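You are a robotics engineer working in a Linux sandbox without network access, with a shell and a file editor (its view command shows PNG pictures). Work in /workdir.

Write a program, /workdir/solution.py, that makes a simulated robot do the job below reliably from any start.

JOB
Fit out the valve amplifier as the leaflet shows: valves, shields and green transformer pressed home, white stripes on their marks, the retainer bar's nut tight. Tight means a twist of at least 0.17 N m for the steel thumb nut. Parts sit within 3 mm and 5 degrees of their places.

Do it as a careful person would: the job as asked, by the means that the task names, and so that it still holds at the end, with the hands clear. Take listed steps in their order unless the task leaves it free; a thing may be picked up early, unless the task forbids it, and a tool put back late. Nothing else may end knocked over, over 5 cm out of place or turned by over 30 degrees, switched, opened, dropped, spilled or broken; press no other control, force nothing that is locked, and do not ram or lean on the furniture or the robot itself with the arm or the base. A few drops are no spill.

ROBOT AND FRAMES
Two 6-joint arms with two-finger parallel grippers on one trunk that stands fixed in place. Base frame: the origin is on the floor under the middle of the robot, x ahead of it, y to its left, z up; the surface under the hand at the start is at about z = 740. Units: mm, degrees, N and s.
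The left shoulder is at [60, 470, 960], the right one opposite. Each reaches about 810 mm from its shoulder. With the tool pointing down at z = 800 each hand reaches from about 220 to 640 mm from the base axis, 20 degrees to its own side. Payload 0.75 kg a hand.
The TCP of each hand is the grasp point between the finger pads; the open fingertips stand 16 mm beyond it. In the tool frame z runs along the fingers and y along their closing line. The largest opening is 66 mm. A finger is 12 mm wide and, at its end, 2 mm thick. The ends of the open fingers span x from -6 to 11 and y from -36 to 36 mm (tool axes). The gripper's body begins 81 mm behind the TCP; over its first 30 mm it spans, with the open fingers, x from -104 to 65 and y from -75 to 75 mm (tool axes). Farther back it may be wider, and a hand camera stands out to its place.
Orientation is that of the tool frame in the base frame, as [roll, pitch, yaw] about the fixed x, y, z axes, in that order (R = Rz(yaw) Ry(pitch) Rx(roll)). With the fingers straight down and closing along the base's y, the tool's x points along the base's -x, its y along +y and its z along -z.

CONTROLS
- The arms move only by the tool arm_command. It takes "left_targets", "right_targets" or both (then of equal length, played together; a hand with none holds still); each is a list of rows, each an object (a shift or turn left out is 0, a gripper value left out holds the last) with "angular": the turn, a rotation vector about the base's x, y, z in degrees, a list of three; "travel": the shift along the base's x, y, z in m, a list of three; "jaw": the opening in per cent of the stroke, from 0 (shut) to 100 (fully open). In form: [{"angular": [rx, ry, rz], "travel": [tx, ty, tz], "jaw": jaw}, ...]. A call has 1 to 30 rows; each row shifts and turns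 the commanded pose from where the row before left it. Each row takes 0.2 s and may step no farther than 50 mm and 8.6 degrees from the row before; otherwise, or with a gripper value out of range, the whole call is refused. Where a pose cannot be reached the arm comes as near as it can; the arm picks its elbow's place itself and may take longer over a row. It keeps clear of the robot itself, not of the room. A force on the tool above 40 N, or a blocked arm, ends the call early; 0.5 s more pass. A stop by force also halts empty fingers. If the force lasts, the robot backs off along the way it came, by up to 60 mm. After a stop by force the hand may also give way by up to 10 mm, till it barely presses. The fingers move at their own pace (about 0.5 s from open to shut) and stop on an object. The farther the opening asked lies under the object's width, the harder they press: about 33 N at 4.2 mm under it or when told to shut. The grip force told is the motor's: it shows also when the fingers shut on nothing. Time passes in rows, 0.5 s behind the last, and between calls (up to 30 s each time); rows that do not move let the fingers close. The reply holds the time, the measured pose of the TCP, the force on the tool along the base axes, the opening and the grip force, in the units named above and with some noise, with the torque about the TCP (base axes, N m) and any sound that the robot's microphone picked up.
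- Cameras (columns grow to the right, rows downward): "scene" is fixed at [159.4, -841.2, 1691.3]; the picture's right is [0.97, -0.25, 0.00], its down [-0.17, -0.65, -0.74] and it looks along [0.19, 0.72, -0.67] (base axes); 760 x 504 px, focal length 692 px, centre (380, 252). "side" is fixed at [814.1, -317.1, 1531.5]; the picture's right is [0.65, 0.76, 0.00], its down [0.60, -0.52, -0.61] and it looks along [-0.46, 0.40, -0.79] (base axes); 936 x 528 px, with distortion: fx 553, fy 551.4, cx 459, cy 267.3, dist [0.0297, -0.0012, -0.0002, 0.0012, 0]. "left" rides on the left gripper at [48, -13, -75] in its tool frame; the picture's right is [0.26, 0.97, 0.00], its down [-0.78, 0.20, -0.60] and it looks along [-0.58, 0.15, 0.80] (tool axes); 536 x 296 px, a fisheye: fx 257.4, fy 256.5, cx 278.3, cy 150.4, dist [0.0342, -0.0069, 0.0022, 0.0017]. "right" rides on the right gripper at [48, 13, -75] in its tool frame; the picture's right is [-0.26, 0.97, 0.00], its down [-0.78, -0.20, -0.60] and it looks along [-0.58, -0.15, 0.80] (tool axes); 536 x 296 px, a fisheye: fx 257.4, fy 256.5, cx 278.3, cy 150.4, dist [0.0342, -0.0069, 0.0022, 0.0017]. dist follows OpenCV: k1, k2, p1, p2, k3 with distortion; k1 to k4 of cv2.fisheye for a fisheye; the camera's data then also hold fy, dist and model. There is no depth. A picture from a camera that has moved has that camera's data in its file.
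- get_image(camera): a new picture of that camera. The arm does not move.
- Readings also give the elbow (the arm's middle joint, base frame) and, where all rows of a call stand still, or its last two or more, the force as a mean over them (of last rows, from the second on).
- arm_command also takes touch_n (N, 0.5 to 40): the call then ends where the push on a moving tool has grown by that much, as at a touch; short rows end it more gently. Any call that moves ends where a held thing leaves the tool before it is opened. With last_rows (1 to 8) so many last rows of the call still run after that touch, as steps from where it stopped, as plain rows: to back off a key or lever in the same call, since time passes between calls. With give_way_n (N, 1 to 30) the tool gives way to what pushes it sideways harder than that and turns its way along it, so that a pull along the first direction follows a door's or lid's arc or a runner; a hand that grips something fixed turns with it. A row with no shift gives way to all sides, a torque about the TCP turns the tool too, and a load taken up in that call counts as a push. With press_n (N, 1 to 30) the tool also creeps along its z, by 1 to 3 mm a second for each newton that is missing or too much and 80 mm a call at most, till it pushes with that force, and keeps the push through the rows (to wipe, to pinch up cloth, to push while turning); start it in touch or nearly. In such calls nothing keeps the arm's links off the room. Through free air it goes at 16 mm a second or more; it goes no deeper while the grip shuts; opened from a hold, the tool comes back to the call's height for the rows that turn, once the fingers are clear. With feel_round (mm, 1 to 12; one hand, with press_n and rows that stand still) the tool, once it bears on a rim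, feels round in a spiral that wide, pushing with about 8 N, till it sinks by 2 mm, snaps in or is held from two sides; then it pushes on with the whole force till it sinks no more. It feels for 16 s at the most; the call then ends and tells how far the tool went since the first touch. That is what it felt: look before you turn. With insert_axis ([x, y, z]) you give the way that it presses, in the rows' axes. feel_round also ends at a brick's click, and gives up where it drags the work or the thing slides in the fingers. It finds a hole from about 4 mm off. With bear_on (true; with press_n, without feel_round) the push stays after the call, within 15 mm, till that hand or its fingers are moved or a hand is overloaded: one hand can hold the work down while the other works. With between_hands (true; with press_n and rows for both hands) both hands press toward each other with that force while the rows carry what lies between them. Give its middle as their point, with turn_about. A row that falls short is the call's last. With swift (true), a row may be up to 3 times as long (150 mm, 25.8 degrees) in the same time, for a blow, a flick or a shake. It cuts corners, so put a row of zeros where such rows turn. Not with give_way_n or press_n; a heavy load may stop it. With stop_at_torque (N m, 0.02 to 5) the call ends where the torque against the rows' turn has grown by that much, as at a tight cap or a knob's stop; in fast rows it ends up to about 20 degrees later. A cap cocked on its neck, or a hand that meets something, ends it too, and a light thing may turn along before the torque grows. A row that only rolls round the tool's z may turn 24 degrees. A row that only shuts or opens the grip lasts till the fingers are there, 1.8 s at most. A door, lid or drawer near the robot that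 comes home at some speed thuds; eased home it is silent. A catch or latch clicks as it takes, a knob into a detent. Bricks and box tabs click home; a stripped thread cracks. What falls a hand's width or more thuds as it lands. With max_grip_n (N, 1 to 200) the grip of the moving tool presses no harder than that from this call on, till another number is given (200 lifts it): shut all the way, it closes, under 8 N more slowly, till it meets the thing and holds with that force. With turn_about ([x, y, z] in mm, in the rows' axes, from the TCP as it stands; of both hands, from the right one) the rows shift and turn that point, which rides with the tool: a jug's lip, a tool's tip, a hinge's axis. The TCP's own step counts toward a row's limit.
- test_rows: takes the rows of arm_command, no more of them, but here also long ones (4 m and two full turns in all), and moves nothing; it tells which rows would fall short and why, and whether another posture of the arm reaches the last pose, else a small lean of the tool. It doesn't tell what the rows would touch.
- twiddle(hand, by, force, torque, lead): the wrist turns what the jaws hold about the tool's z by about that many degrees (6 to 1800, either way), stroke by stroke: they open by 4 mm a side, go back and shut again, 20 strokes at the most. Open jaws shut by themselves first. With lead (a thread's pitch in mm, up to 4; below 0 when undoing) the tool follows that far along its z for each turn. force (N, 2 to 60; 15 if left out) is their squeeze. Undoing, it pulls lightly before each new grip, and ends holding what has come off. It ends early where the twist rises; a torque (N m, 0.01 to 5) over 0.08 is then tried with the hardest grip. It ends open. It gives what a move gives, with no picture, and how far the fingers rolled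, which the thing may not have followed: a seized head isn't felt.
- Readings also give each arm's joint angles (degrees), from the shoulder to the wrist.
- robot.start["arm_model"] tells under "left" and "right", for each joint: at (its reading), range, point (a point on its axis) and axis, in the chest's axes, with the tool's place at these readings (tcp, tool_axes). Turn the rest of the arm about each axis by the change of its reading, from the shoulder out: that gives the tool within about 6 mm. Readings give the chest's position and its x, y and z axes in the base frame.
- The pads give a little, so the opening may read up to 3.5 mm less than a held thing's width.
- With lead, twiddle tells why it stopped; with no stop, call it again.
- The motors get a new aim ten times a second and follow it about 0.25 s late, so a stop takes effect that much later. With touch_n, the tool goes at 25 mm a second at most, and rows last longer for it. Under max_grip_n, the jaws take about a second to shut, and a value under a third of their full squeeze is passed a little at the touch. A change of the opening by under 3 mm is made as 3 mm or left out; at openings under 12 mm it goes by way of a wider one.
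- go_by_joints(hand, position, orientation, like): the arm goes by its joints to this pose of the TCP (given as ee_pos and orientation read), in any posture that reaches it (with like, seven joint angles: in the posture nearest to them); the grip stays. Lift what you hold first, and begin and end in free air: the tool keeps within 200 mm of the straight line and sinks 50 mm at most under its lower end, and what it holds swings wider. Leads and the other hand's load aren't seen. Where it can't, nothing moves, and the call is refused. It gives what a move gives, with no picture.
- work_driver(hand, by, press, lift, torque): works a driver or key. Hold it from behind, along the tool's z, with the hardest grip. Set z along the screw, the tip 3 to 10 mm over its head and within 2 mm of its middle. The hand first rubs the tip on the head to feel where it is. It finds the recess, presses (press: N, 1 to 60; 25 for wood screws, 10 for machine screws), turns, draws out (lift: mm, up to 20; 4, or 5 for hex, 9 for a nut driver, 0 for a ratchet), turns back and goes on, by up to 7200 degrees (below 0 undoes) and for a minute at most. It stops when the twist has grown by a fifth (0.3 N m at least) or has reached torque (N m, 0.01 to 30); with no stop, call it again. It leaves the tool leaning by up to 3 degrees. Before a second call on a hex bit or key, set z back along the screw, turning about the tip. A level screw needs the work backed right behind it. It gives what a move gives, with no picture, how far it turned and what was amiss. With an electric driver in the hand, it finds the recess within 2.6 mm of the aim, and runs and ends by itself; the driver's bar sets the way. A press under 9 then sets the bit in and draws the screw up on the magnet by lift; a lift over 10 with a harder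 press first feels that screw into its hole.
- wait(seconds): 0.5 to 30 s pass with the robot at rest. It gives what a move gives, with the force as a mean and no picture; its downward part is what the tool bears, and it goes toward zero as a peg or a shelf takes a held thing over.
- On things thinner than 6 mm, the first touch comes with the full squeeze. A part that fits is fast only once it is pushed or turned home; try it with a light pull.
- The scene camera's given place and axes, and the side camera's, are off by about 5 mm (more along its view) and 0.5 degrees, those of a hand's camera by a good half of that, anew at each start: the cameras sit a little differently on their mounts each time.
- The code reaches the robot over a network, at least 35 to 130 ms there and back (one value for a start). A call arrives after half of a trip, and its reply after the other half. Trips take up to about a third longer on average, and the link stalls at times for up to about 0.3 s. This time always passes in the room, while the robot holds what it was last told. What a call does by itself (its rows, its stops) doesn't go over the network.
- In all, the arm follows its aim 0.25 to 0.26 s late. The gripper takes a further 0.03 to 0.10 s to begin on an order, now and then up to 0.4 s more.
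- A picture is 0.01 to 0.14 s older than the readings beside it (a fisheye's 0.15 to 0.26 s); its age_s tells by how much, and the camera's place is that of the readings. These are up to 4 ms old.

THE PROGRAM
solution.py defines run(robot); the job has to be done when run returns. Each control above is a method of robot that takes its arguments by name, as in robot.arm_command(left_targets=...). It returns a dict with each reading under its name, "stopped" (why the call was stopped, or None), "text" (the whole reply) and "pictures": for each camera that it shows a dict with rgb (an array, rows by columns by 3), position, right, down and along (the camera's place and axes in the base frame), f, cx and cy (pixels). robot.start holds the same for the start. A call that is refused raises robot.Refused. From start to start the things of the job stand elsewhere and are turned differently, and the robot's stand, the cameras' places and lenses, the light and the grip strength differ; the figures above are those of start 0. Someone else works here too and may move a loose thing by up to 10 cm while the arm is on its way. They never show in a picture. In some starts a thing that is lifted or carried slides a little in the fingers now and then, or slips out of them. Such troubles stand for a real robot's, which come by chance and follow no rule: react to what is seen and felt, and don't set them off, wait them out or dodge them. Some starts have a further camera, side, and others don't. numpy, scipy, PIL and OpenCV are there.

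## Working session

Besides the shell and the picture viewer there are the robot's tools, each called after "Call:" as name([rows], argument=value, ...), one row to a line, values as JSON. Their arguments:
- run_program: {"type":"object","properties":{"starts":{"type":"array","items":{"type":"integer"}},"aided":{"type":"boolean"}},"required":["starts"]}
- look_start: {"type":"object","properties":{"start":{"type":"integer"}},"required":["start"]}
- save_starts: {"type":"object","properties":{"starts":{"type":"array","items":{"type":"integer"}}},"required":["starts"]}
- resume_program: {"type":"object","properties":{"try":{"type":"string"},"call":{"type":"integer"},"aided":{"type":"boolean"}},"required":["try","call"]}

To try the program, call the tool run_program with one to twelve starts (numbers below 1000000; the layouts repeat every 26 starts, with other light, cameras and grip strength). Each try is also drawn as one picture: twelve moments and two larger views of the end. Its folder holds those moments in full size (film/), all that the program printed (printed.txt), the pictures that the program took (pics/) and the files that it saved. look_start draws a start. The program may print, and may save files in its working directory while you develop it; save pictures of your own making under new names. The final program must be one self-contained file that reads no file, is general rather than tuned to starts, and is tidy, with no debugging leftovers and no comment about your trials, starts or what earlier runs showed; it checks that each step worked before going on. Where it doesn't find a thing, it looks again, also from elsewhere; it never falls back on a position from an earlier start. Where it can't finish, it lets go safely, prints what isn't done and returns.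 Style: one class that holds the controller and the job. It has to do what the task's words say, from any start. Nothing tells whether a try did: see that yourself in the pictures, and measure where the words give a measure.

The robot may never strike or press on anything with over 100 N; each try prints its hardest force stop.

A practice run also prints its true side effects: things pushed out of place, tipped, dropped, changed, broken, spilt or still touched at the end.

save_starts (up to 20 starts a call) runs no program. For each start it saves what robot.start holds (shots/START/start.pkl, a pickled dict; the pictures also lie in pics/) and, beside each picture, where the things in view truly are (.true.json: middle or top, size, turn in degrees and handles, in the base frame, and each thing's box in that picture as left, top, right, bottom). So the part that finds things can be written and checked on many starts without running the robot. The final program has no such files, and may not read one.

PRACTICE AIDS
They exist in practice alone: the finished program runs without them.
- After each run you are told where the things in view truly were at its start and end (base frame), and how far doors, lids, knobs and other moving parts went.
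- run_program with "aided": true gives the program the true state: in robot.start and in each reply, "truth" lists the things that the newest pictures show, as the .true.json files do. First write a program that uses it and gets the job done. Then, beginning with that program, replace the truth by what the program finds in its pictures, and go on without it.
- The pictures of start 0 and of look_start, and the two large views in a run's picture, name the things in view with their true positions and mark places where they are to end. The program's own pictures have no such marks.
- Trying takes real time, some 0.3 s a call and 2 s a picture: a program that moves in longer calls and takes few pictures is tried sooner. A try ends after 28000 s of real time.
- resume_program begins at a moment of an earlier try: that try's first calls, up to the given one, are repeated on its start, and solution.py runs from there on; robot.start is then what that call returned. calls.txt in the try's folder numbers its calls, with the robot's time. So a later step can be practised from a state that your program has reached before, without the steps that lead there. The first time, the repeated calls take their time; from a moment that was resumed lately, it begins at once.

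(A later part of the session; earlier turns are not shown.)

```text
truly, at the start (base frame, mm): valve amplifier middle [440.0, 66.0, 822.0], turned -90.0 degrees; retainer bar middle [302.0, -141.0, 756.0], turned -96.0 degrees; large valve middle [580.0, -20.0, 787.0], turned -89.0 degrees; large valve middle [630.0, -134.0, 787.0], turned 176.0 degrees; small valve middle [553.0, 46.0, 768.0], turned 109.0 degrees; small valve middle [252.0, -8.0, 768.0], turned 44.0 degrees; small valve middle [337.0, -113.0, 768.0], turned 98.0 degrees; green transformer middle [395.0, -164.0, 781.0], turned -68.0 degrees; valve shield middle [289.0, 190.0, 773.0], turned 68.0 degrees; valve shield middle [308.0, 77.0, 773.0], turned 39.0 degrees; valve shield middle [313.0, 139.0, 773.0], turned -4.0 degrees; steel thumb nut middle [313.0, -27.0, 747.0], turned -165.0 degrees; orange block middle [410.0, 263.0, 765.0], turned -94.0 degrees; short cream block middle [330.0, 263.0, 752.0], turned -90.0 degrees; teal block middle [410.0, 337.0, 777.0], turned -98.0 degrees; orange block middle [490.0, 263.0, 765.0], turned -88.0 degrees
truly, at the end (base frame, mm): valve amplifier middle [440.0, 66.0, 822.0], turned -90.0 degrees; retainer bar middle [481.0, 30.0, 888.0], turned -89.0 degrees; large valve middle [480.0, 66.0, 840.0], turned -90.0 degrees; large valve middle [481.0, -8.0, 840.0], turned -91.0 degrees; small valve middle [398.0, 40.0, 824.0], turned 136.0 degrees; small valve middle [398.0, 144.0, 824.0], turned 132.0 degrees; small valve middle [398.0, 92.0, 824.0], turned 35.0 degrees; green transformer middle [399.0, -14.0, 823.0], turned -89.0 degrees; valve shield middle [398.0, 144.0, 823.0], turned 131.0 degrees; valve shield middle [398.0, 92.0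, 823.0], turned -55.0 degrees; valve shield middle [398.0, 40.0, 823.0], turned -4.0 degrees; steel thumb nut middle [480.0, 29.0, 899.0], turned 176.0 degrees; teal block middle [410.0, 337.0, 777.0], turned -98.0 degrees; tall brown block middle [490.0, 337.0, 790.0], turned -97.0 degrees; short cream block middle [330.0, 337.0, 752.0], turned -97.0 degrees; open mixer middle [475.0, -540.0, 770.0], turned -90.0 degrees
 #708 swivel(1) -104.0 turn 160.8 off [0.1,0.3,-0.9] Tz 0.14
  #717 settle(1) MISS [-1.,0.5,-1.9]
  #718 regrip(10) 100 gap 22.6
  #719 swivel(1) -100.0 turn 61.1 off [0.,0.5,-0.7] Tz 0.16
  #726 regrip(7) 104 gap 24.2
  #727 swivel(1) -104.0 turn -43.2 off [-0.2,-0.,-0.9] Tz 0.10
  #735 settle(1) MISS [-0.2,0.7,-1.8]
  #736 regrip(9) 104 gap 24.2
  #737 swivel(1) -104.0 turn -147.0 off [-0.1,0.5,-0.6] Tz 0.18
  #745 regrip(8) 104 gap 22.6
  #746 swivel(1) -104.0 turn 108.8 off [0.2,0.5,-1.] Tz 0.15
  #755 regrip(9) 104 gap 24.2
  #756 swivel(1) -104.0 turn 4.7 off [-0.1,0.4,-0.9] Tz 0.14
  #764 regrip(8) 104 gap 24.2
  #765 swivel(1) -104.0 turn -99.4 off [0.,0.8,-0.7] Tz 0.14
  #774 regrip(9) 104 gap 22.6
  #775 swivel(1) -104.0 turn 157.2 off [0.,0.3,-0.6] Tz 0.16
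  #786 settle(4) MISS [-0.7,2.2,-2.3]
  #788 regrip(13) 104 gap 24.2
  #789 swivel(1) -100.0 turn 57.4 off [0.1,-0.1,-0.8] Tz 0.18
  #798 regrip(9) 96 gap 24.6
  #799 swivel(1) -100.0 turn -42.5 off [-0.,0.2,-0.7] Tz 0.13
  #808 regrip(9) 104 gap 23.8
  #809 swivel(1) -104.0 turn -146.5 off [-0.,1.,-0.8] Tz 0.17
  #817 regrip(8) 104 gap 23.8
  #818 swivel(1) -104.0 turn 109.6 off [0.,1.6,-1.] Tz 0.19
  #826 regrip(8) 104 gap 24.2
  #827 swivel(1) -104.0 turn 5.6 off [-0.2,-0.,-1.1] Tz 0.18
  #838 regrip(11) 104 gap 24.2
  #839 swivel(1) -104.0 turn -98.1 off [-0.,0.3,-0.7] Tz 0.25
  #848 regrip(9) 104 gap 23.0
  #849 swivel(1) -104.0 turn 157.8 off [0.2,0.5,-0.9] Tz 0.17
  #858 regrip(9) 104 gap 24.2
  #859 swivel(1) -104.0 turn 55.0 off [-0.5,-2.6,-0.6] Tz 0.60
  #869 regrip(10) 100 gap 23.4
  swivel raised: the left arm was stopped: stopped in row 4 (left hand): the torque grew by the amount asked; the commanded pose is now the measured one
  #870 stroke(1) STOP stopped in row 4 (left hand): the torque grew by the amount asked; the commanded pose is now the measured one turned -8 -100.0 turn 47.1 off [-0.7,0.8,0.2] Tz -0.25
  swivel raised: the left arm was stopped: stopped in row 3 (left hand): the torque grew by the amount asked; the commanded pose is now the measured one
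  #871 stroke(1) STOP stopped in row 3 (left hand): the torque grew by the amount asked; the commanded pose is now the measured one turned -1 -92.0 turn 46.1 off [-0.2,0.4,0.2] Tz -0.16
  #874 advance(257) state vaam:822/-90 reba:888/-89 lava:840/-90 lava:840/-91 smva:824 smva:824 smva:824 grtr:823/-89 vash:823 vash:823 vash:823 stnu:899
dump m14 call 874 t 1341.4
END {('large', (74.0, 41.0)): 2} left [] real 2205 cpu 94

start 100: the program ran to its end; ended at 1242 s after 726 calls; force stops 0; side effects: none; picture: runs/054_start100/film.png
truly, at the start (base frame, mm): valve amplifier middle [440.0, 166.0, 822.0], turned -90.0 degrees; retainer bar middle [312.0, -36.0, 756.0], turned -88.0 degrees; large valve middle [465.0, -93.0, 798.0], turned -124.0 degrees; large valve middle [628.0, -64.0, 787.0], turned 20.0 degrees; small valve middle [271.0, -12.0, 768.0], turned 25.0 degrees; small valve middle [547.0, 155.0, 768.0], turned -38.0 degrees; small valve middle [570.0, 113.0, 768.0], turned -148.0 degrees; green transformer middle [616.0, 12.0, 770.0], turned -109.0 degrees; valve shield middle [302.0, 305.0, 773.0], turned 119.0 degrees; valve shield middle [291.0, 134.0, 773.0], turned -177.0 degrees; valve shield middle [330.0, 78.0, 773.0], turned -93.0 degrees; steel thumb nut middle [274.0, 214.0, 747.0], turned -35.0 degrees; wooden rest middle [312.0, -36.0, 746.0], turned 2.0 degrees; valve rack middle [464.0, -63.0, 751.0], turned -89.0 degrees; mixer faceplate middle [465.0, -225.0, 751.0], turned -88.0 degrees; short cream block middle [330.0, 363.0, 752.0], turned -90.0 degrees
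truly, at the end (base frame, mm): valve amplifier middle [440.0, 166.0, 822.0], turned -90.0 degrees; retainer bar middle [481.0, 130.0, 888.0], turned -90.0 degrees; large valve middle [480.0, 166.0, 840.0], turned -90.0 degrees; large valve middle [480.0, 92.0, 840.0], turned -91.0 degrees; small valve middle [398.0, 244.0, 824.0], turned -66.0 degrees; small valve middle [398.0, 140.0, 824.0], turned -14.0 degrees; small valve middle [398.0, 192.0, 824.0], turned -124.0 degrees; green transformer middle [398.0, 86.0, 823.0], turned -90.0 degrees; valve shield middle [398.0, 192.0, 823.0], turned 6.0 degrees; valve shield middle [398.0, 244.0, 823.0], turned 174.0 degrees; valve shield middle [398.0, 140.0, 823.0], turned -143.0 degrees; steel thumb nut middle [480.0, 129.0, 899.0], turned -59.0 degrees; teal block middle [410.0, 437.0, 777.0], turned -98.0 degrees; tall brown block middle [490.0, 437.0, 790.0], turned -97.0 degrees; orange block middle [410.0, 363.0, 765.0], turned -94.0 degrees; short cream block middle [330.0, 437.0, 752.0], turned -97.0 degrees

  #570 aim_over(0) [-0.1,-0.5,5.6]
  #572 touch_down(2) [-1.6,-0.2,-2.9]
  #574 touch_down(2) [0.1,-0.,2.5]
  #574 land(4) True [-1.1,-1.1,-6.5]
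  #575 swivel(1) -136.0 turn -38.2 off [1.8,-0.2,0.1] Tz 0.02
  #583 regrip(8) 154 gap 24.5
  #584 swivel(1) -144.0 turn 177.9 off [-0.2,-0.8,-0.2] Tz 0.13
  #592 regrip(8) 150 gap 23.8
  #593 swivel(1) -150.0 turn 28.1 off [0.2,-0.1,-0.4] Tz 0.11
  #601 regrip(8) 138 gap 22.8
  #602 swivel(1) -136.0 turn -108.1 off [-0.5,-0.4,-0.8] Tz 0.16
  #611 regrip(9) 146 gap 24.1
  #612 swivel(1) -150.0 turn 102.1 off [0.7,0.1,-0.6] Tz 0.15
  #620 regrip(8) 146 gap 24.2
  #621 swivel(1) -144.0 turn -41.7 off [-0.9,-0.6,-0.2] Tz 0.16
  #628 regrip(7) 150 gap 24.4
  #629 swivel(1) -150.0 turn 168.7 off [0.1,-0.5,-0.4] Tz 0.14
  #638 regrip(9) 146 gap 23.3
  #639 swivel(1) -150.0 turn 18.8 off [0.1,-0.1,-0.8] Tz 0.04
  #648 regrip(9) 134 gap 22.9
  #649 swivel(1) -148.0 turn -129.1 off [0.,-0.3,-0.6] Tz 0.13
  #657 regrip(8) 150 gap 24.2
  #658 swivel(1) -140.0 turn 91.1 off [-0.8,-0.2,-0.5] Tz 0.13
  #665 regrip(7) 150 gap 24.4
  #666 swivel(1) -148.0 turn -56.7 off [0.2,-0.2,-0.2] Tz 0.08
  #675 regrip(9) 150 gap 22.9
  #676 swivel(1) -150.0 turn 153.6 off [-0.2,-0.6,-0.1] Tz 0.10
  #685 regrip(9) 146 gap 24.0
  #686 swivel(1) -150.0 turn 3.6 off [0.1,-0.2,-0.7] Tz 0.13
  #694 regrip(8) 146 gap 24.0
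  #695 swivel(1) -148.0 turn -144.3 off [-0.8,-0.4,-1.6] Tz 0.13
  #702 settle(1) MISS [0.9,1.8,-4.1]
  #706 regrip(11) 150 gap 24.2
  #707 swivel(1) -150.0 turn 66.1 off [0.5,-0.3,-0.5] Tz 0.07
  #716 regrip(9) 150 gap 24.2
  swivel raised: the left arm was stopped: stopped in row 7 (left hand): the torque grew by the amount asked; the commanded pose is now the measured one
  #717 stroke(1) STOP stopped in row 7 (left hand): the torque grew by the amount asked; the commanded pose is now the measured one turned -36 -150.0 turn 30.5 off [0.,-0.2,-1.8] Tz -0.25
  swivel raised: the left arm was stopped: stopped in row 3 (left hand): the torque grew by the amount asked; the commanded pose is now the measured one
  #718 stroke(1) STOP stopped in row 3 (left hand): the torque grew by the amount asked; the commanded pose is now the measured one turned -4 -128.0 turn 26.9 off [-0.1,0.2,-1.9] Tz -0.38
  #721 advance(168) state vaam:822/-90 reba:888/-90 lava:840/-90 lava:840/-91 smva:824 smva:824 smva:824 grtr:823/-90 vash:823 vash:823 vash:823 stnu:899
dump m13 call 721 t 1235.2
END {('large', (74.0, 41.0)): 2} left [] real 1970 cpu 82

start 101: the program ran to its end; ended at 1383 s after 859 calls; force stops 1, the hardest at 40 N; side effects: none; picture: runs/054_start101/film.png
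truly, at the start (base frame, mm): valve amplifier middle [440.0, 66.0, 822.0], turned -90.0 degrees; retainer bar middle [299.0, -141.0, 756.0], turned -82.0 degrees; large valve middle [550.0, 15.0, 787.0], turned 164.0 degrees; large valve middle [609.0, -113.0, 787.0], turned -11.0 degrees; small valve middle [607.0, -40.0, 768.0], turned 76.0 degrees; small valve middle [330.0, 62.0, 768.0], turned -79.0 degrees; small valve middle [602.0, -195.0, 768.0], turned 12.0 degrees; green transformer middle [386.0, -179.0, 781.0], turned -59.0 degrees; valve shield middle [298.0, 10.0, 773.0], turned 13.0 degrees; valve shield middle [312.0, 114.0, 773.0], turned 95.0 degrees; valve shield middle [290.0, 198.0, 773.0], turned 144.0 degrees; steel thumb nut middle [256.0, 68.0, 747.0], turned 164.0 degrees; short cream block middle [330.0, 263.0, 752.0], turned -90.0 degrees; orange block middle [410.0, 263.0, 765.0], turned -94.0 degrees; teal block middle [410.0, 337.0, 777.0], turned -98.0 degrees; wooden rest middle [299.0, -141.0, 746.0], turned 8.0 degrees
truly, at the end (base frame, mm): valve amplifier middle [441.0, 67.0, 822.0], turned -90.0 degrees; retainer bar middle [481.0, 31.0, 888.0], turned -89.0 degrees; large valve middle [481.0, -7.0, 840.0], turned -89.0 degrees; large valve middle [481.0, 67.0, 840.0], turned -89.0 degrees; small valve middle [398.0, 144.0, 824.0], turned 107.0 degrees; small valve middle [398.0, 92.0, 824.0], turned -107.0 degrees; small valve middle [399.0, 40.0, 824.0], turned 33.0 degrees; green transformer middle [399.0, -14.0, 823.0], turned -88.0 degrees; valve shield middle [398.0, 92.0, 823.0], turned -32.0 degrees; valve shield middle [399.0, 40.0, 823.0], turned 29.0 degrees; valve shield middle [398.0, 144.0, 823.0],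 turned 166.0 degrees; steel thumb nut middle [481.0, 30.0, 899.0], turned -113.0 degrees; teal block middle [410.0, 337.0, 777.0], turned -98.0 degrees; tall brown block middle [490.0, 337.0, 790.0], turned -97.0 degrees; short cream block middle [330.0, 337.0, 752.0], turned -97.0 degrees; open mixer middle [475.0, -540.0, 770.0], turned -90.0 degrees
3.9
  #686 swivel(1) -100.0 turn 162.9 off [0.2,1.8,-0.2] Tz 0.14
  #693 touch_down(1) [-1.3,0.6,-2.9]
  #698 regrip(12) 96 gap 23.7
  #699 swivel(1) -96.0 turn 67.5 off [0.1,0.7,-0.1] Tz 0.16
  #707 regrip(8) 96 gap 23.7
  #708 swivel(1) -96.0 turn -28.2 off [0.,-0.3,-0.1] Tz 0.15
  #717 regrip(9) 96 gap 23.7
  #718 swivel(1) -96.0 turn -124.0 off [-0.1,-0.1,-0.5] Tz 0.16
  #726 regrip(8) 96 gap 23.7
  #727 swivel(1) -100.0 turn 136.6 off [0.,0.,-0.4] Tz 0.13
  #735 settle(1) MISS [-0.2,1.6,-0.7]
  #737 regrip(10) 100 gap 23.9
  #738 swivel(1) -100.0 turn 36.7 off [-0.1,0.4,-0.1] Tz 0.09
  #748 regrip(10) 100 gap 24.4
  #749 swivel(1) -96.0 turn -59.0 off [0.,0.,-0.2] Tz 0.10
  #758 regrip(9) 92 gap 24.4
  #759 swivel(1) -92.0 turn -151.1 off [0.1,0.1,0.2] Tz 0.12
  #768 regrip(9) 96 gap 24.2
  #769 swivel(1) -100.0 turn 108.9 off [0.3,0.1,-0.2] Tz 0.11
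  #779 regrip(10) 100 gap 22.9
  #780 swivel(1) -100.0 turn 9.2 off [-0.1,-0.1,-0.3] Tz 0.14
  #787 touch_down(1) [-1.,1.7,-4.4]
  #789 regrip(9) 100 gap 23.9
  #790 swivel(1) -100.0 turn -90.2 off [0.3,1.7,-0.2] Tz 0.16
  #799 regrip(9) 100 gap 24.2
  #800 swivel(1) -100.0 turn 170.2 off [-0.3,-0.,-0.1] Tz 0.11
  #809 regrip(9) 100 gap 24.4
  #810 swivel(1) -100.0 turn 70.2 off [0.,-0.1,-0.1] Tz 0.11
  #819 regrip(9) 100 gap 23.9
  #820 swivel(1) -100.0 turn -29.6 off [0.2,0.3,-0.3] Tz 0.15
  #829 regrip(9) 100 gap 22.9
  #830 swivel(1) -100.0 turn -129.3 off [-0.1,-0.1,-0.1] Tz 0.13
  #839 regrip(9) 100 gap 24.2
  #840 swivel(1) -100.0 turn 131.7 off [0.,1.5,-0.2] Tz 0.15
  #849 regrip(9) 96 gap 23.7
  swivel raised: the left arm was stopped: stopped in row 4 (left hand): the torque grew by the amount asked; the commanded pose is now the measured one
  #850 stroke(1) STOP stopped in row 4 (left hand): the torque grew by the amount asked; the commanded pose is now the measured one turned -19 -96.0 turn 112.6 off [-0.8,0.1,-0.] Tz -0.35
  swivel raised: the left arm was stopped: stopped in row 3 (left hand): the torque grew by the amount asked; the commanded pose is now the measured one
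  #851 stroke(1) STOP stopped in row 3 (left hand): the torque grew by the amount asked; the commanded pose is now the measured one turned -5 -76.0 turn 107.5 off [-0.7,0.2,-0.1] Tz -0.47
  #854 advance(263) state vaam:822/-90 reba:888/-89 lava:840/-89 lava:840/-89 smva:824 smva:824 smva:824 grtr:823/-88 vash:823 vash:823 vash:823 stnu:899
dump m13 call 854 t 1375.9
END {('large', (74.0, 41.0)): 1} left [] real 2149 cpu 94

start 102: the program ran to its end; ended at 1828 s after 1160 calls; force stops 0; side effects: none; picture: runs/054_start102/film.png
truly, at the start (base frame, mm): valve amplifier middle [553.0, 23.0, 822.0], turned -97.0 degrees; retainer bar middle [360.0, -166.0, 756.0], turned -85.0 degrees; large valve middle [675.0, -140.0, 787.0], turned 60.0 degrees; large valve middle [675.0, -244.0, 787.0], turned -16.0 degrees; small valve middle [311.0, 88.0, 768.0], turned -76.0 degrees; small valve middle [592.0, -253.0, 768.0], turned -164.0 degrees; small valve middle [365.0, -253.0, 768.0], turned -137.0 degrees; green transformer middle [443.0, -211.0, 781.0], turned -65.0 degrees; valve shield middle [380.0, 159.0, 773.0], turned 103.0 degrees; valve shield middle [409.0, 92.0, 773.0], turned 87.0 degrees; valve shield middle [426.0, 27.0, 773.0], turned -3.0 degrees; steel thumb nut middle [381.0, -5.0, 747.0], turned -158.0 degrees; short cream block middle [380.0, 213.0, 752.0], turned -90.0 degrees; wooden rest middle [360.0, -166.0, 746.0], turned 5.0 degrees; orange block middle [460.0, 213.0, 765.0], turned -94.0 degrees; short cream block middle [380.0, 287.0, 752.0], turned -97.0 degrees
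truly, at the end (base frame, mm): valve amplifier middle [553.0, 22.0, 822.0], turned -98.0 degrees; retainer bar middle [586.0, -19.0, 888.0], turned -98.0 degrees; large valve middle [582.0, -56.0, 840.0], turned -96.0 degrees; large valve middle [592.0, 17.0, 840.0], turned -96.0 degrees; small valve middle [521.0, 105.0, 824.0], turned -55.0 degrees; small valve middle [507.0, 2.0, 824.0], turned 147.0 degrees; small valve middle [514.0, 54.0, 824.0], turned -160.0 degrees; green transformer middle [500.0, -52.0, 823.0], turned -95.0 degrees; valve shield middle [521.0, 105.0, 823.0], turned 82.0 degrees; valve shield middle [514.0, 54.0, 823.0], turned -60.0 degrees; valve shield middle [508.0, 2.0, 823.0], turned 11.0 degrees; steel thumb nut middle [587.0, -20.0, 899.0], turned 175.0 degrees; teal block middle [460.0, 573.0, 777.0], turned -89.0 degrees; teal block middle [460.0, 287.0, 777.0], turned -98.0 degrees; short cream block middle [380.0, 573.0, 752.0], turned -93.0 degrees; short cream block middle [380.0, 287.0, 752.0], turned -97.0 degrees
gap 24.5
  #978 swivel(1) -68.0 turn 90.8 off [0.1,0.1,-0.2] Tz 0.25
  #988 settle(1) MISS [0.3,-1.,-1.9]
  #989 regrip(11) 68 gap 23.2
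  #990 swivel(1) -68.0 turn 22.8 off [-0.4,0.3,-0.1] Tz 0.26
  #1000 regrip(10) 68 gap 24.5
  #1001 swivel(1) -72.0 turn -49.2 off [-0.1,-0.3,-0.1] Tz 0.39
  #1011 regrip(10) 76 gap 24.1
  #1012 swivel(1) -76.0 turn -125.3 off [-0.4,0.2,-0.1] Tz 0.28
  #1022 regrip(10) 76 gap 23.9
  #1023 swivel(1) -76.0 turn 158.7 off [-1.1,-0.2,-0.] Tz 0.25
  #1033 regrip(10) 76 gap 24.1
  #1034 swivel(1) -76.0 turn 82.5 off [-0.6,0.5,-0.3] Tz 0.28
  #1043 regrip(9) 76 gap 24.3
  #1044 swivel(1) -76.0 turn 6.6 off [0.,0.1,0.] Tz 0.22
  #1054 regrip(10) 76 gap 22.7
  #1055 swivel(1) -72.0 turn -65.5 off [-0.5,-0.1,0.1] Tz 0.20
  #1064 regrip(9) 68 gap 24.5
  #1065 swivel(1) -68.0 turn -133.4 off [-0.2,-0.,-0.1] Tz 0.34
  #1076 settle(2) MISS [-0.2,0.2,-2.1]
  #1077 regrip(12) 72 gap 22.9
  #1078 swivel(1) -76.0 turn 150.9 off [-0.3,0.,-0.1] Tz 0.32
  #1087 regrip(9) 76 gap 23.8
  #1088 swivel(1) -76.0 turn 75.6 off [-1.5,-0.3,-0.5] Tz 0.33
  #1097 regrip(9) 76 gap 24.1
  #1098 swivel(1) -76.0 turn -0.6 off [-0.4,0.2,-0.1] Tz 0.26
  #1107 regrip(9) 76 gap 24.5
  #1108 swivel(1) -76.0 turn -76.0 off [-1.,0.1,0.1] Tz 0.42
  #1118 regrip(10) 72 gap 22.9
  #1119 swivel(1) -72.0 turn -148.2 off [-0.1,-0.,-0.1] Tz 0.36
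  #1127 regrip(8) 72 gap 24.3
  #1128 swivel(1) -72.0 turn 139.8 off [-0.4,0.1,0.2] Tz 0.31
  #1139 regrip(11) 72 gap 23.9
  #1140 swivel(1) -72.0 turn 68.8 off [-1.5,-0.2,-0.4] Tz 0.41
  #1150 regrip(10) 72 gap 24.5
  swivel raised: the right arm was stopped: stopped in row 7 (right hand): the torque grew by the amount asked; the commanded pose is now the measured one
  #1151 stroke(1) STOP stopped in row 7 (right hand): the torque grew by the amount asked; the commanded pose is now the measured one turned -32 -72.0 turn 36.6 off [-1.6,-1.8,-0.5] Tz -0.18
  swivel raised: the right arm was stopped: stopped in row 3 (right hand): the torque grew by the amount asked; the commanded pose is now the measured one
  #1152 stroke(1) STOP stopped in row 3 (right hand): the torque grew by the amount asked; the commanded pose is now the measured one turned -8 -40.0 turn 28.9 off [-0.4,-0.4,-0.6] Tz -0.08
  #1155 advance(380) state vaam:822/-98 reba:888/-98 lava:840/-96 lava:840/-96 smva:824 smva:824 smva:824 grtr:823/-95 vash:823 vash:823 vash:823 stnu:899
dump m15 call 1155 t 1820.3
END {('large', (0.0, 41.0)): 2} left [] real 2659 cpu 93

start 103: the program ran to its end; ended at 900 s after 608 calls; force stops 0; side effects: none; picture: runs/054_start103/film.png
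truly, at the start (base frame, mm): valve amplifier middle [506.0, 8.0, 822.0], turned -95.0 degrees; retainer bar middle [357.0, -178.0, 756.0], turned -90.0 degrees; large valve middle [635.0, -49.0, 787.0], turned -44.0 degrees; large valve middle [677.0, -219.0, 787.0], turned -96.0 degrees; small valve middle [378.0, -84.0, 768.0], turned 80.0 degrees; small valve middle [317.0, -188.0, 768.0], turned -69.0 degrees; small valve middle [310.0, -112.0, 768.0], turned 40.0 degrees; green transformer middle [430.0, -227.0, 781.0], turned -67.0 degrees; valve shield middle [370.0, 158.0, 773.0], turned -149.0 degrees; valve shield middle [380.0, -15.0, 773.0], turned -83.0 degrees; valve shield middle [342.0, 104.0, 773.0], turned -96.0 degrees; steel thumb nut middle [374.0, 36.0, 747.0], turned -167.0 degrees; short cream block middle [380.0, 213.0, 752.0], turned -90.0 degrees; orange block middle [460.0, 213.0, 765.0], turned -94.0 degrees; teal block middle [460.0, 287.0, 777.0], turned -98.0 degrees; short cream block middle [380.0, 287.0, 752.0], turned -97.0 degrees
truly, at the end (base frame, mm): valve amplifier middle [506.0, 8.0, 822.0], turned -95.0 degrees; retainer bar middle [353.0, -180.0, 756.0], turned -59.0 degrees; large valve middle [539.0, -69.0, 840.0], turned -95.0 degrees; large valve middle [546.0, 5.0, 840.0], turned -96.0 degrees; small valve middle [462.0, -14.0, 824.0], turned 63.0 degrees; small valve middle [471.0, 90.0, 824.0], turned -81.0 degrees; small valve middle [466.0, 38.0, 824.0], turned -39.0 degrees; green transformer middle [353.0, -108.0, 757.0], turned -118.0 degrees; valve shield middle [370.0, 158.0, 773.0], turned -149.0 degrees; valve shield middle [320.0, 47.0, 773.0], turned -109.0 degrees; valve shield middle [342.0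, 104.0, 773.0], turned -96.0 degrees; steel thumb nut middle [374.0, 36.0, 747.0], turned -167.0 degrees; teal block middle [460.0, 287.0, 777.0], turned -98.0 degrees; teal block middle [460.0, 573.0, 777.0], turned -88.0 degrees; short cream block middle [380.0, 287.0, 752.0], turned -97.0 degrees; short cream block middle [380.0, 573.0, 752.0], turned -93.0 degrees
.,-66.,777.] right merit 7.9 lean 20 head 26 h 54 aside None t 825
  #556 sight_again(0) fit 0.68 share 0.71 n 145 off [1.,0.4,0.6] [0.1,-0.7,0.2]
  #561 sight_again(0) fit 0.68 share 0.54 n 250 off [-1.4,-0.3,1.8] [0.,0.6,0.]
  #561 read_stripe(0) doubt 45.0 dir -63.0 true (-67.0, 180)
  #564 inspect(1) v3 share 0.68/0.41 change [0.1,0.4,0.4,0.5,-0.] gap 31.8
  #564 read_stripe(0) doubt 45.0 dir -79.0 true (-68.0, 180)
  #565 swivel(1) -54.0 turn 51.8 off [-0.7,0.7,1.] Tz 0.26
  #577 regrip(12) 64 gap 31.8
  #578 swivel(1) -51.8 turn 0.3 off [-1.7,1.1,0.2] Tz 0.17
  advance raised: the stripe of the green transformer has to be looked at again
green transformer: the stripe of the green transformer has to be looked at again
  #580 inspect(1) v4 share 0.26/0.52 change [0.1,-0.1,0.7,-0.4,-0.] gap 31.8 SLIP [-6.6,-0.1,-0.5]
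dump m14 call 580 t 861.8
  #582 inspect(1) v0 share 0.52/0.52 change [0.3,0.9,1.4,0.5,-0.1] gap 31.8
  #582 sight_again(0) fit 0.52 share 0.79 n 115 off [0.8,0.3,-0.1] [0.1,-0.4,0.2] | true-est (tool x,y,z) [-5.8,-0.2,21.6] tilt 177 est [0.4,0.9]
  #584 inspect(1) v1 share 0.30/0.47 change [0.2,-1.3,0.9,-0.5,-0.] gap 31.8
  #584 sight_again(0) fit 0.47 share 0.62 n 147 off [0.9,0.2,-0.5] [0.1,-0.6,0.3] | true-est (tool x,y,z) [-4.6,-0.2,21.2] tilt 177 est [-0.1,0.4]
  #588 settle(3) MISS [-0.9,-0.,-2.4]
  #589 aim_over(1) [0.7,1.3,4.8]
  #591 touch_down(2) [-1.6,1.6,0.3]
  #592 touch_down(1) [-1.,0.2,0.4]
  #592 land(4) True [-0.5,3.,-10.1]
  regrip raised: the fingers did not close on the green transformer
  advance raised: the fingers did not close on the green transformer
green transformer: the fingers did not close on the green transformer
Traceback (most recent call last):
  File "solution.py", line 2471, in run
    F.work()
    ~~~~~~^^
  File "solution.py", line 2160, in work
    self.advance(*step)
    ~~~~~~~~~~~~^^^^^^^
  File "solution.py", line 2365, in g
    n = getattr(self.robot, 'n', 0); st = before(self, *a, **k) if before else None
                                          ~~~~~~^^^^^^^^^^^^^^^
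  File "solution.py", line 2423, in pre
    if sum(F.failures.values()) > Log.cap: raise RuntimeError('cap')
                                           ^^^^^^^^^^^^^^^^^^^^^^^^^
RuntimeError: cap
dump m15 call 603 t 893.1
END {('green', (80.0, -41.0)): 7} left [('green', (80.0, -41.0)), ('shield', (26.0, -41.0)), ('shield', (-26.0, -41.0)), ('shield', (-78.0, -41.0)), ('bar', (37.0, 41.0)), ('nut', (37.0, 41.0))] real 1494 cpu 110
```

```bash
cd /workdir; for s in 93 96 103; do echo "#### $s"; grep "====\|raised\|STOPPED\|END\|HEARD.*\(pop\|thud\)\|SLIP\|stripe_miss\|take_stock" runs/054_start$s/printed.txt | grep -v "torque grew" | cut -c1-150 | head -42; done
```

```text
#### 93
  #67 take_stock(0) bar[339.,-231.,752.]1.06 green[425.,-179.,739.]1.20 large[660.,-314.,739.]0.96 large[528.,-165.,740.]0.94 shield[401.,-90.,740.]1.
  #67 next_move(0) ==== small (-78.0, -41.0): small at [594.,-354.,741.] right merit 6.6 lean 15 head -269 h 27 aside [395.,-22.,740.] t 75
  #94 next_move(0) ==== small (-78.0, -41.0): small at [397.,-23.,740.] left merit 6.4 lean 60 head 14 h 35 aside None t 144
  #159 next_move(0) ==== large (0.0, 41.0): large at [656.,-318.,740.] right merit 7.7 lean 15 head 8 h 59 aside [325.,-32.,740.] t 268
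  #189 next_move(0) ==== large (0.0, 41.0): large at [528.,-163.,740.] right merit 5.7 lean 30 head -59 h 74 aside None t 336
  #240 stripe_miss(4) -0.5 fit 0.76 true 0.0
  #240 next_move(0) ==== small (-26.0, -41.0): small at [308.,-225.,741.] right merit 9.1 lean 20 head -8 h 43 aside [395.,-22.,740.] t 416
  #266 next_move(0) ==== small (-26.0, -41.0): small at [395.,-20.,739.] left merit 9.0 lean 35 head -114 h 43 aside None t 470
  #307 next_move(0) ==== small (26.0, -41.0): small at [360.,-242.,750.] right merit -0.5 lean 95 head 41 h 35 aside [305.,-322.,750.] t 543
   HEARD 319 ['heard: thud, thud, thud, thud']
  #323 inspect(1) v3 share 0.49/0.71 change [-0.,1.2,-0.2,0.4,-0.] gap 19.6 SLIP [2.5,0.9,4.2]
  #332 next_move(0) ==== small (26.0, -41.0): small at [305.,-322.,747.] right merit 5.3 lean 50 head -45 h 30 aside None t 600
  #371 next_move(0) ==== green (80.0, -41.0): green at [424.,-175.,740.] right merit 9.6 lean 35 head 0 h 42 aside None t 659
  #417 stripe_miss(4) -0.5 fit 0.65 true 0.0
  #417 next_move(0) ==== large (74.0, 41.0): large at [323.,-26.,740.] right merit 10.7 lean 20 head 30 h 59 aside None t 722
  #459 stripe_miss(4) 0.0 fit 0.69 true 0.0
  #459 next_move(0) ==== shield (-78.0, -41.0): shield at [622.,-142.,740.] right merit 5.1 lean 25 head 48 h 32 aside [325.,-32.,740.] t 787
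  #483 next_move(0) ==== shield (-78.0, -41.0): shield at [401.,-90.,740.] left merit 4.2 lean 45 head -74 h 58 aside None t 837
  #502 inspect(1) v3 share 0.70/0.88 change [0.1,0.,0.4,-0.1,-0.] gap 27.7 SLIP [-3.4,0.9,2.8]
  #525 next_move(0) ==== shield (-26.0, -41.0): shield at [346.,30.,739.] left merit 7.8 lean 40 head -98 h 58 aside None t 904
  #572 next_move(0) ==== shield (26.0, -41.0): shield at [326.,-34.,740.] left merit 8.1 lean 30 head -24 h 58 aside None t 967
   HEARD 601 ['heard: pop']
  #627 next_move(0) ==== bar (37.0, 41.0): bar at [339.,-231.,752.] right merit 6.2 lean 25 head -96 h 10 aside None t 1037
  advance raised: a retainer bar is not where it was
  next_move raised: it is not to be seen
  advance raised: it is not to be seen
  next_move raised: it is not to be seen
  advance raised: it is not to be seen
  next_move raised: it is not to be seen
  advance raised: it is not to be seen
  next_move raised: it is not to be seen
  advance raised: it is not to be seen
  next_move raised: it is not to be seen
  advance raised: it is not to be seen
  next_move raised: it is not to be seen
  advance raised: it is not to be seen
END {('bar', (37.0, 41.0)): 7} left [('bar', (37.0, 41.0)), ('nut', (37.0, 41.0))] real 2374 cpu 184
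#### 96
  #67 take_stock(0) bar[304.,-30.,752.]1.18 green[255.,23.,740.]1.29 large[541.,-62.,751.]0.95 large[620.,43.,740.]0.77 shield[470.,311.,740.]1.14 shi
  #69 next_move(0) ==== large (74.0, 41.0): large at [620.,43.,740.] left merit 5.4 lean 35 head -39 h 74 aside None t 115
  advance raised: the stripe of the large valve has to be looked at again
  #142 next_move(0) ==== large (74.0, 41.0): large at [475.,89.,793.] left merit 8.1 lean 5 head -91 h 59 aside None t 232
  advance raised: the stripe of the large valve has to be looked at again
  #175 next_move(0) ==== large (74.0, 41.0): large at [473.,88.,794.] right merit 9.4 lean 40 head 61 h 44 aside None t 284
  #204 stripe_miss(2) 0.4 fit 0.65 true 0.0
  #207 next_move(0) ==== green (80.0, -41.0): green at [253.,21.,740.] left merit 10.6 lean 15 head -174 h 42 aside None t 335
  #248 stripe_miss(2) -3.3 fit 0.85 true -3.0
   HEARD 260 ['heard: pop']
  #265 stripe_miss(2) 6.2 fit 0.81 true 7.0
   HEARD 276 ['heard: pop']
  #281 stripe_miss(2) 6.1 fit 0.83 true 6.0
   HEARD 294 ['heard: pop']
  #299 stripe_miss(2) 1.4 fit 0.70 true 2.0
  #299 next_move(0) ==== small (26.0, -41.0): small at [297.,292.,740.] left merit 10.3 lean 15 head -98 h 43 aside None t 467
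  #334 next_move(0) ==== small (-26.0, -41.0): small at [605.,-52.,741.] right merit 3.2 lean 60 head 80 h 43 aside [274.,225.,740.] t 529
  #365 next_move(0) ==== small (-26.0, -41.0): small at [280.,226.,741.] left merit 10.4 lean 15 head -126 h 43 aside None t 591
  #400 next_move(0) ==== small (-78.0, -41.0): bar at [304.,-30.,752.] left merit 6.7 lean 0 head -83 h 11 aside [274.,245.,740.] t 655
  #420 next_move(0) ==== small (-78.0, -41.0): small at [359.,22.,749.] left merit 3.9 lean -70 head -29 h 45 aside None t 699
  #453 next_move(0) ==== large (0.0, 41.0): large at [540.,-63.,752.] left merit 8.4 lean 40 head -48 h 59 aside None t 750
  #492 stripe_miss(2) 1.2 fit 0.76 true 1.0
  #492 next_move(0) ==== shield (26.0, -41.0): shield at [559.,205.,739.] left merit 8.2 lean 15 head -120 h 58 aside None t 809
  #529 next_move(0) ==== shield (-26.0, -41.0): shield at [470.,311.,740.] left merit 9.2 lean 15 head -97 h 32 aside None t 864
  #569 next_move(0) ==== shield (-78.0, -41.0): shield at [557.,57.,739.] right merit 6.1 lean 55 head 62 h 58 aside [274.,45.,740.] t 922
  #601 next_move(0) ==== shield (-78.0, -41.0): shield at [274.,45.,740.] left merit 9.4 lean 15 head -133 h 32 aside None t 971
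  #644 next_move(0) ==== bar (37.0, 41.0): bar at [275.,244.,740.] left merit 5.8 lean 0 head -118 h 11 aside None t 1033
  #675 next_move(0) ==== nut (37.0, 41.0): nut at [287.,151.,740.] left merit 6.6 lean 5 head -68 h 17 aside None t 1072
   STOPPED 705 stopped in row 19 (left hand): the force on the tool passed its limit at 40 N (the reading
  swivel raised: the left arm was stopped: stopped in row 19 (left hand): the force on the tool passed its limit at 40 N (the readings are from after 
  stroke raised: the left arm was stopped: stopped in row 19 (left hand): the force on the tool passed its limit at 40 N (the readings are from after 
  advance raised: the left arm was stopped: stopped in row 19 (left hand): the force on the tool passed its limit at 40 N (the readings are from after
   STOPPED 706 stopped in row 5 (left hand): the force on the tool passed its limit at 40 N (the readings
   STOPPED 707 stopped in row 5 (left hand): the force on the tool passed its limit at 40 N (the readings
   STOPPED 708 stopped in row 5 (left hand): the held thing left the tool; the commanded pose is now the 
  inspect raised: the thumb nut slipped out of the fingers
END {('large', (74.0, 41.0)): 2, ('nut', (37.0, 41.0)): 5} left [('nut', (37.0, 41.0))] real 1852 cpu 150
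#### 103
  #67 take_stock(0) bar[366.,-175.,750.]0.91 green[440.,-225.,749.]1.07 large[643.,-44.,740.]0.87 large[688.,-215.,738.]0.76 shield[387.,-12.,740.]1.1
  #71 next_move(0) ==== large (0.0, 41.0): large at [688.,-214.,740.] right merit 5.0 lean 60 head 69 h 44 aside None t 116
  #124 stripe_miss(2) 0.2 fit 0.69 true -1.0
  #124 next_move(0) ==== large (74.0, 41.0): large at [643.,-44.,740.] right merit 4.6 lean 55 head 62 h 74 aside [329.,30.,740.] t 194
  #150 next_move(0) ==== large (74.0, 41.0): large at [328.,34.,740.] right merit 10.2 lean 30 head 51 h 44 aside None t 236
  #193 stripe_miss(2) -0.1 fit 0.69 true 0.0
  #193 next_move(0) ==== small (26.0, -41.0): small at [386.,-81.,741.] right merit 10.3 lean 20 head 35 h 43 aside None t 299
  #237 next_move(0) ==== green (80.0, -41.0): green at [438.,-226.,752.] right merit 10.5 lean 15 head 82 h 42 aside None t 359
   STOPPED 251 stopped in row 11 (right hand): the held thing left the tool; the commanded pose is now th
  advance raised: the right arm was stopped: stopped in row 11 (right hand): the held thing left the tool; the commanded pose is now the measured one
  inspect raised: the green transformer slipped out of the fingers
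  #326 next_move(0) ==== green (80.0, -41.0): small at [319.,-109.,740.] right merit 11.1 lean 15 head -13 h 27 aside [329.,50.,740.] t 468
  #351 next_move(0) ==== green (80.0, -41.0): green at [425.,-63.,758.] left merit 3.2 lean -40 head -5 h 54 aside [329.,-90.,740.] t 512
  advance raised: a green transformer lies the other way round
  #357 next_move(0) ==== small (-26.0, -41.0): small at [331.,53.,738.] left merit 10.3 lean 15 head 48 h 35 aside None t 531
  #396 next_move(0) ==== small (-78.0, -41.0): small at [326.,-186.,738.] left merit 8.0 lean 45 head -62 h 43 aside None t 585
  #432 next_move(0) ==== green (80.0, -41.0): shield at [387.,-12.,740.] right merit 10.4 lean 15 head 66 h 58 aside [329.,50.,740.] t 633
  #456 next_move(0) ==== green (80.0, -41.0): green at [355.,-59.,757.] right merit 6.2 lean 90 head -2 h 30 aside [329.,21.,756.] t 678
  #477 next_move(0) ==== green (80.0, -41.0): green at [330.,22.,757.] right merit 5.5 lean 60 head -90 h 42 aside None t 713
  advance raised: the green transformer did not snap in
  #519 next_move(0) ==== green (80.0, -41.0): green at [467.,-66.,786.] right merit 10.4 lean 20 head 55 h 54 aside None t 772
  advance raised: the green transformer did not snap in
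  #553 next_move(0) ==== green (80.0, -41.0): green at [464.,-66.,777.] right merit 7.9 lean 20 head 26 h 54 aside None t 825
  advance raised: the stripe of the green transformer has to be looked at again
  #580 inspect(1) v4 share 0.26/0.52 change [0.1,-0.1,0.7,-0.4,-0.] gap 31.8 SLIP [-6.6,-0.1,-0.5]
  regrip raised: the fingers did not close on the green transformer
  advance raised: the fingers did not close on the green transformer
END {('green', (80.0, -41.0)): 7} left [('green', (80.0, -41.0)), ('shield', (26.0, -41.0)), ('shield', (-26.0, -41.0)), ('shield', (-78.0, -41.0)), (
```

```bash
cd /workdir; awk '/#307 next_move/,/#371 /' runs/054_start93/printed.txt | cut -c1-200; cat dev/vw.py; grep take_stock runs/054_start93/printed.txt
```

```text
  #307 next_move(0) ==== small (26.0, -41.0): small at [360.,-242.,750.] right merit -0.5 lean 95 head 41 h 35 aside [305.,-322.,750.] t 543
  #312 confirm(0) v0 score 0.73 moved [-4.2,8.2,2.2] z 751.9 tilt [50.3,27.2]
  #316 confirm(0) v1 score 0.64 moved [1.2,0.9,-1.1] z 750.8 tilt [52.2,23.5]
   HEARD 319 ['heard: thud, thud, thud, thud']
  #321 inspect(1) v2 share 0.57/0.64 change [0.3,0.7,-2.,-0.7,0.1] gap 19.6
  #323 inspect(1) v3 share 0.49/0.71 change [-0.,1.2,-0.2,0.4,-0.] gap 19.6 SLIP [2.5,0.9,4.2]
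  #329 touch_down(5) [0.,-0.,5.3]
  #332 advance(25) state vaam:822/-174 lava:840/-174 smva:824 smva:824
dump m7 call 332 t 600.1
  #332 next_move(0) ==== small (26.0, -41.0): small at [305.,-322.,747.] right merit 5.3 lean 50 head -45 h 30 aside None t 600
  #335 confirm(0) v0 score 0.73 moved [-8.5,-4.,3.5] z 750.9 tilt [42.8,-38.1]
  #340 confirm(0) v1 score 0.80 moved [-0.9,-0.4,-1.7] z 749.2 tilt [42.9,-38.]
  #344 inspect(1) v2 share 0.81/0.81 change [-0.1,1.3,-0.5,0.5,0.] gap 19.4
  #347 inspect(1) v3 share 0.77/0.81 change [-0.1,0.7,-1.3,0.8,0.] gap 19.4
  #347 sight_again(0) fit 0.81 share 0.67 n 99 off [-0.5,1.1,0.8] [-0.3,-0.2,-0.] | true-est (tool x,y,z) [-1.4,-0.1,-1.2] tilt 2 est [0.,0.6]
  #349 inspect(1) v4 share 0.85/0.85 change [-0.,0.1,-1.2,0.,0.] gap 19.4
  #349 sight_again(0) fit 0.85 share 0.70 n 201 off [-0.6,1.3,0.8] [-0.2,-0.3,0.] | true-est (tool x,y,z) [-1.3,-0.1,-0.8] tilt 2 est [-0.1,-1.]
  #355 aim_over(5) [1.4,0.9,4.1]
  #357 touch_down(2) [0.3,-0.1,0.3]
  #360 touch_down(3) [0.5,0.1,2.1]
  #360 land(10) True [0.8,-0.2,-4.4]
  #362 touch_down(2) [0.3,0.3,2.]
   HEARD 366 ['heard: snap']
  #366 press(4) True [-0.3,0.2,-1.5] turn -164.1 from -164.0
  #369 advance(37) state vaam:822/-174 lava:840/-174 smva:824 smva:824 smva:824
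dump m8 call 369 t 653.4
  #369 lookout(0) green right score 1.02
  #371 confirm(0) v0 score 1.08 moved [-0.8,3.9,0.5] z 739.8 tilt [-0.,0.1]
from lib import *
def pic(F,v,k=2,ov=True):
    im=cv2.resize((255*np.clip(v.rgb/240,0,1)**.75).astype(np.uint8),None,fx=k,fy=k,interpolation=cv2.INTER_CUBIC)
    if ov and getattr(v,'held',None):
        kind,foot,frame=v.held; E=Fitter.outline(kind,(v.place-foot)@frame); draw(v,np.vstack([Fitter.project(v,foot+p[x]@frame.T) for p,_,_,x in E]),(255,0,255),im,k)
    if ov and getattr(v,'amp',None):
        E=F.amp_outline((v.place-v.amp[0])@v.amp[1]); draw(v,Fitter.project(v,v.amp[0]+np.vstack([e[0] for e in E])@v.amp[1].T),(0,255,255),im,k)
    return im
if __name__=='__main__':
    F,d=get(glob.glob('/workdir/runs/'+sys.argv[1]+'.pkl')[0]); V=d['views']; idx=[int(a) for a in sys.argv[3:]] or range(len(V))
    mont([pic(F,V[i]) for i in idx],'/tmp/m.png',int(sys.argv[2]),min(1,1.75/int(sys.argv[2])),list(idx))
  #67 take_stock(0) bar[339.,-231.,752.]1.06 green[425.,-179.,739.]1.20 large[660.,-314.,739.]0.96 large[528.,-165.,740.]0.94 shield[401.,-90.,740.]1.19 shield[346.,30.,739.]1.16 shield[622.,-142.,740.]0.94 small[308.,-225.,741.]0.77 small[594.,-354.,741.]0.74 small[360.,-242.,750.]0.57 nut[347.,-103.,739.]1.09
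```

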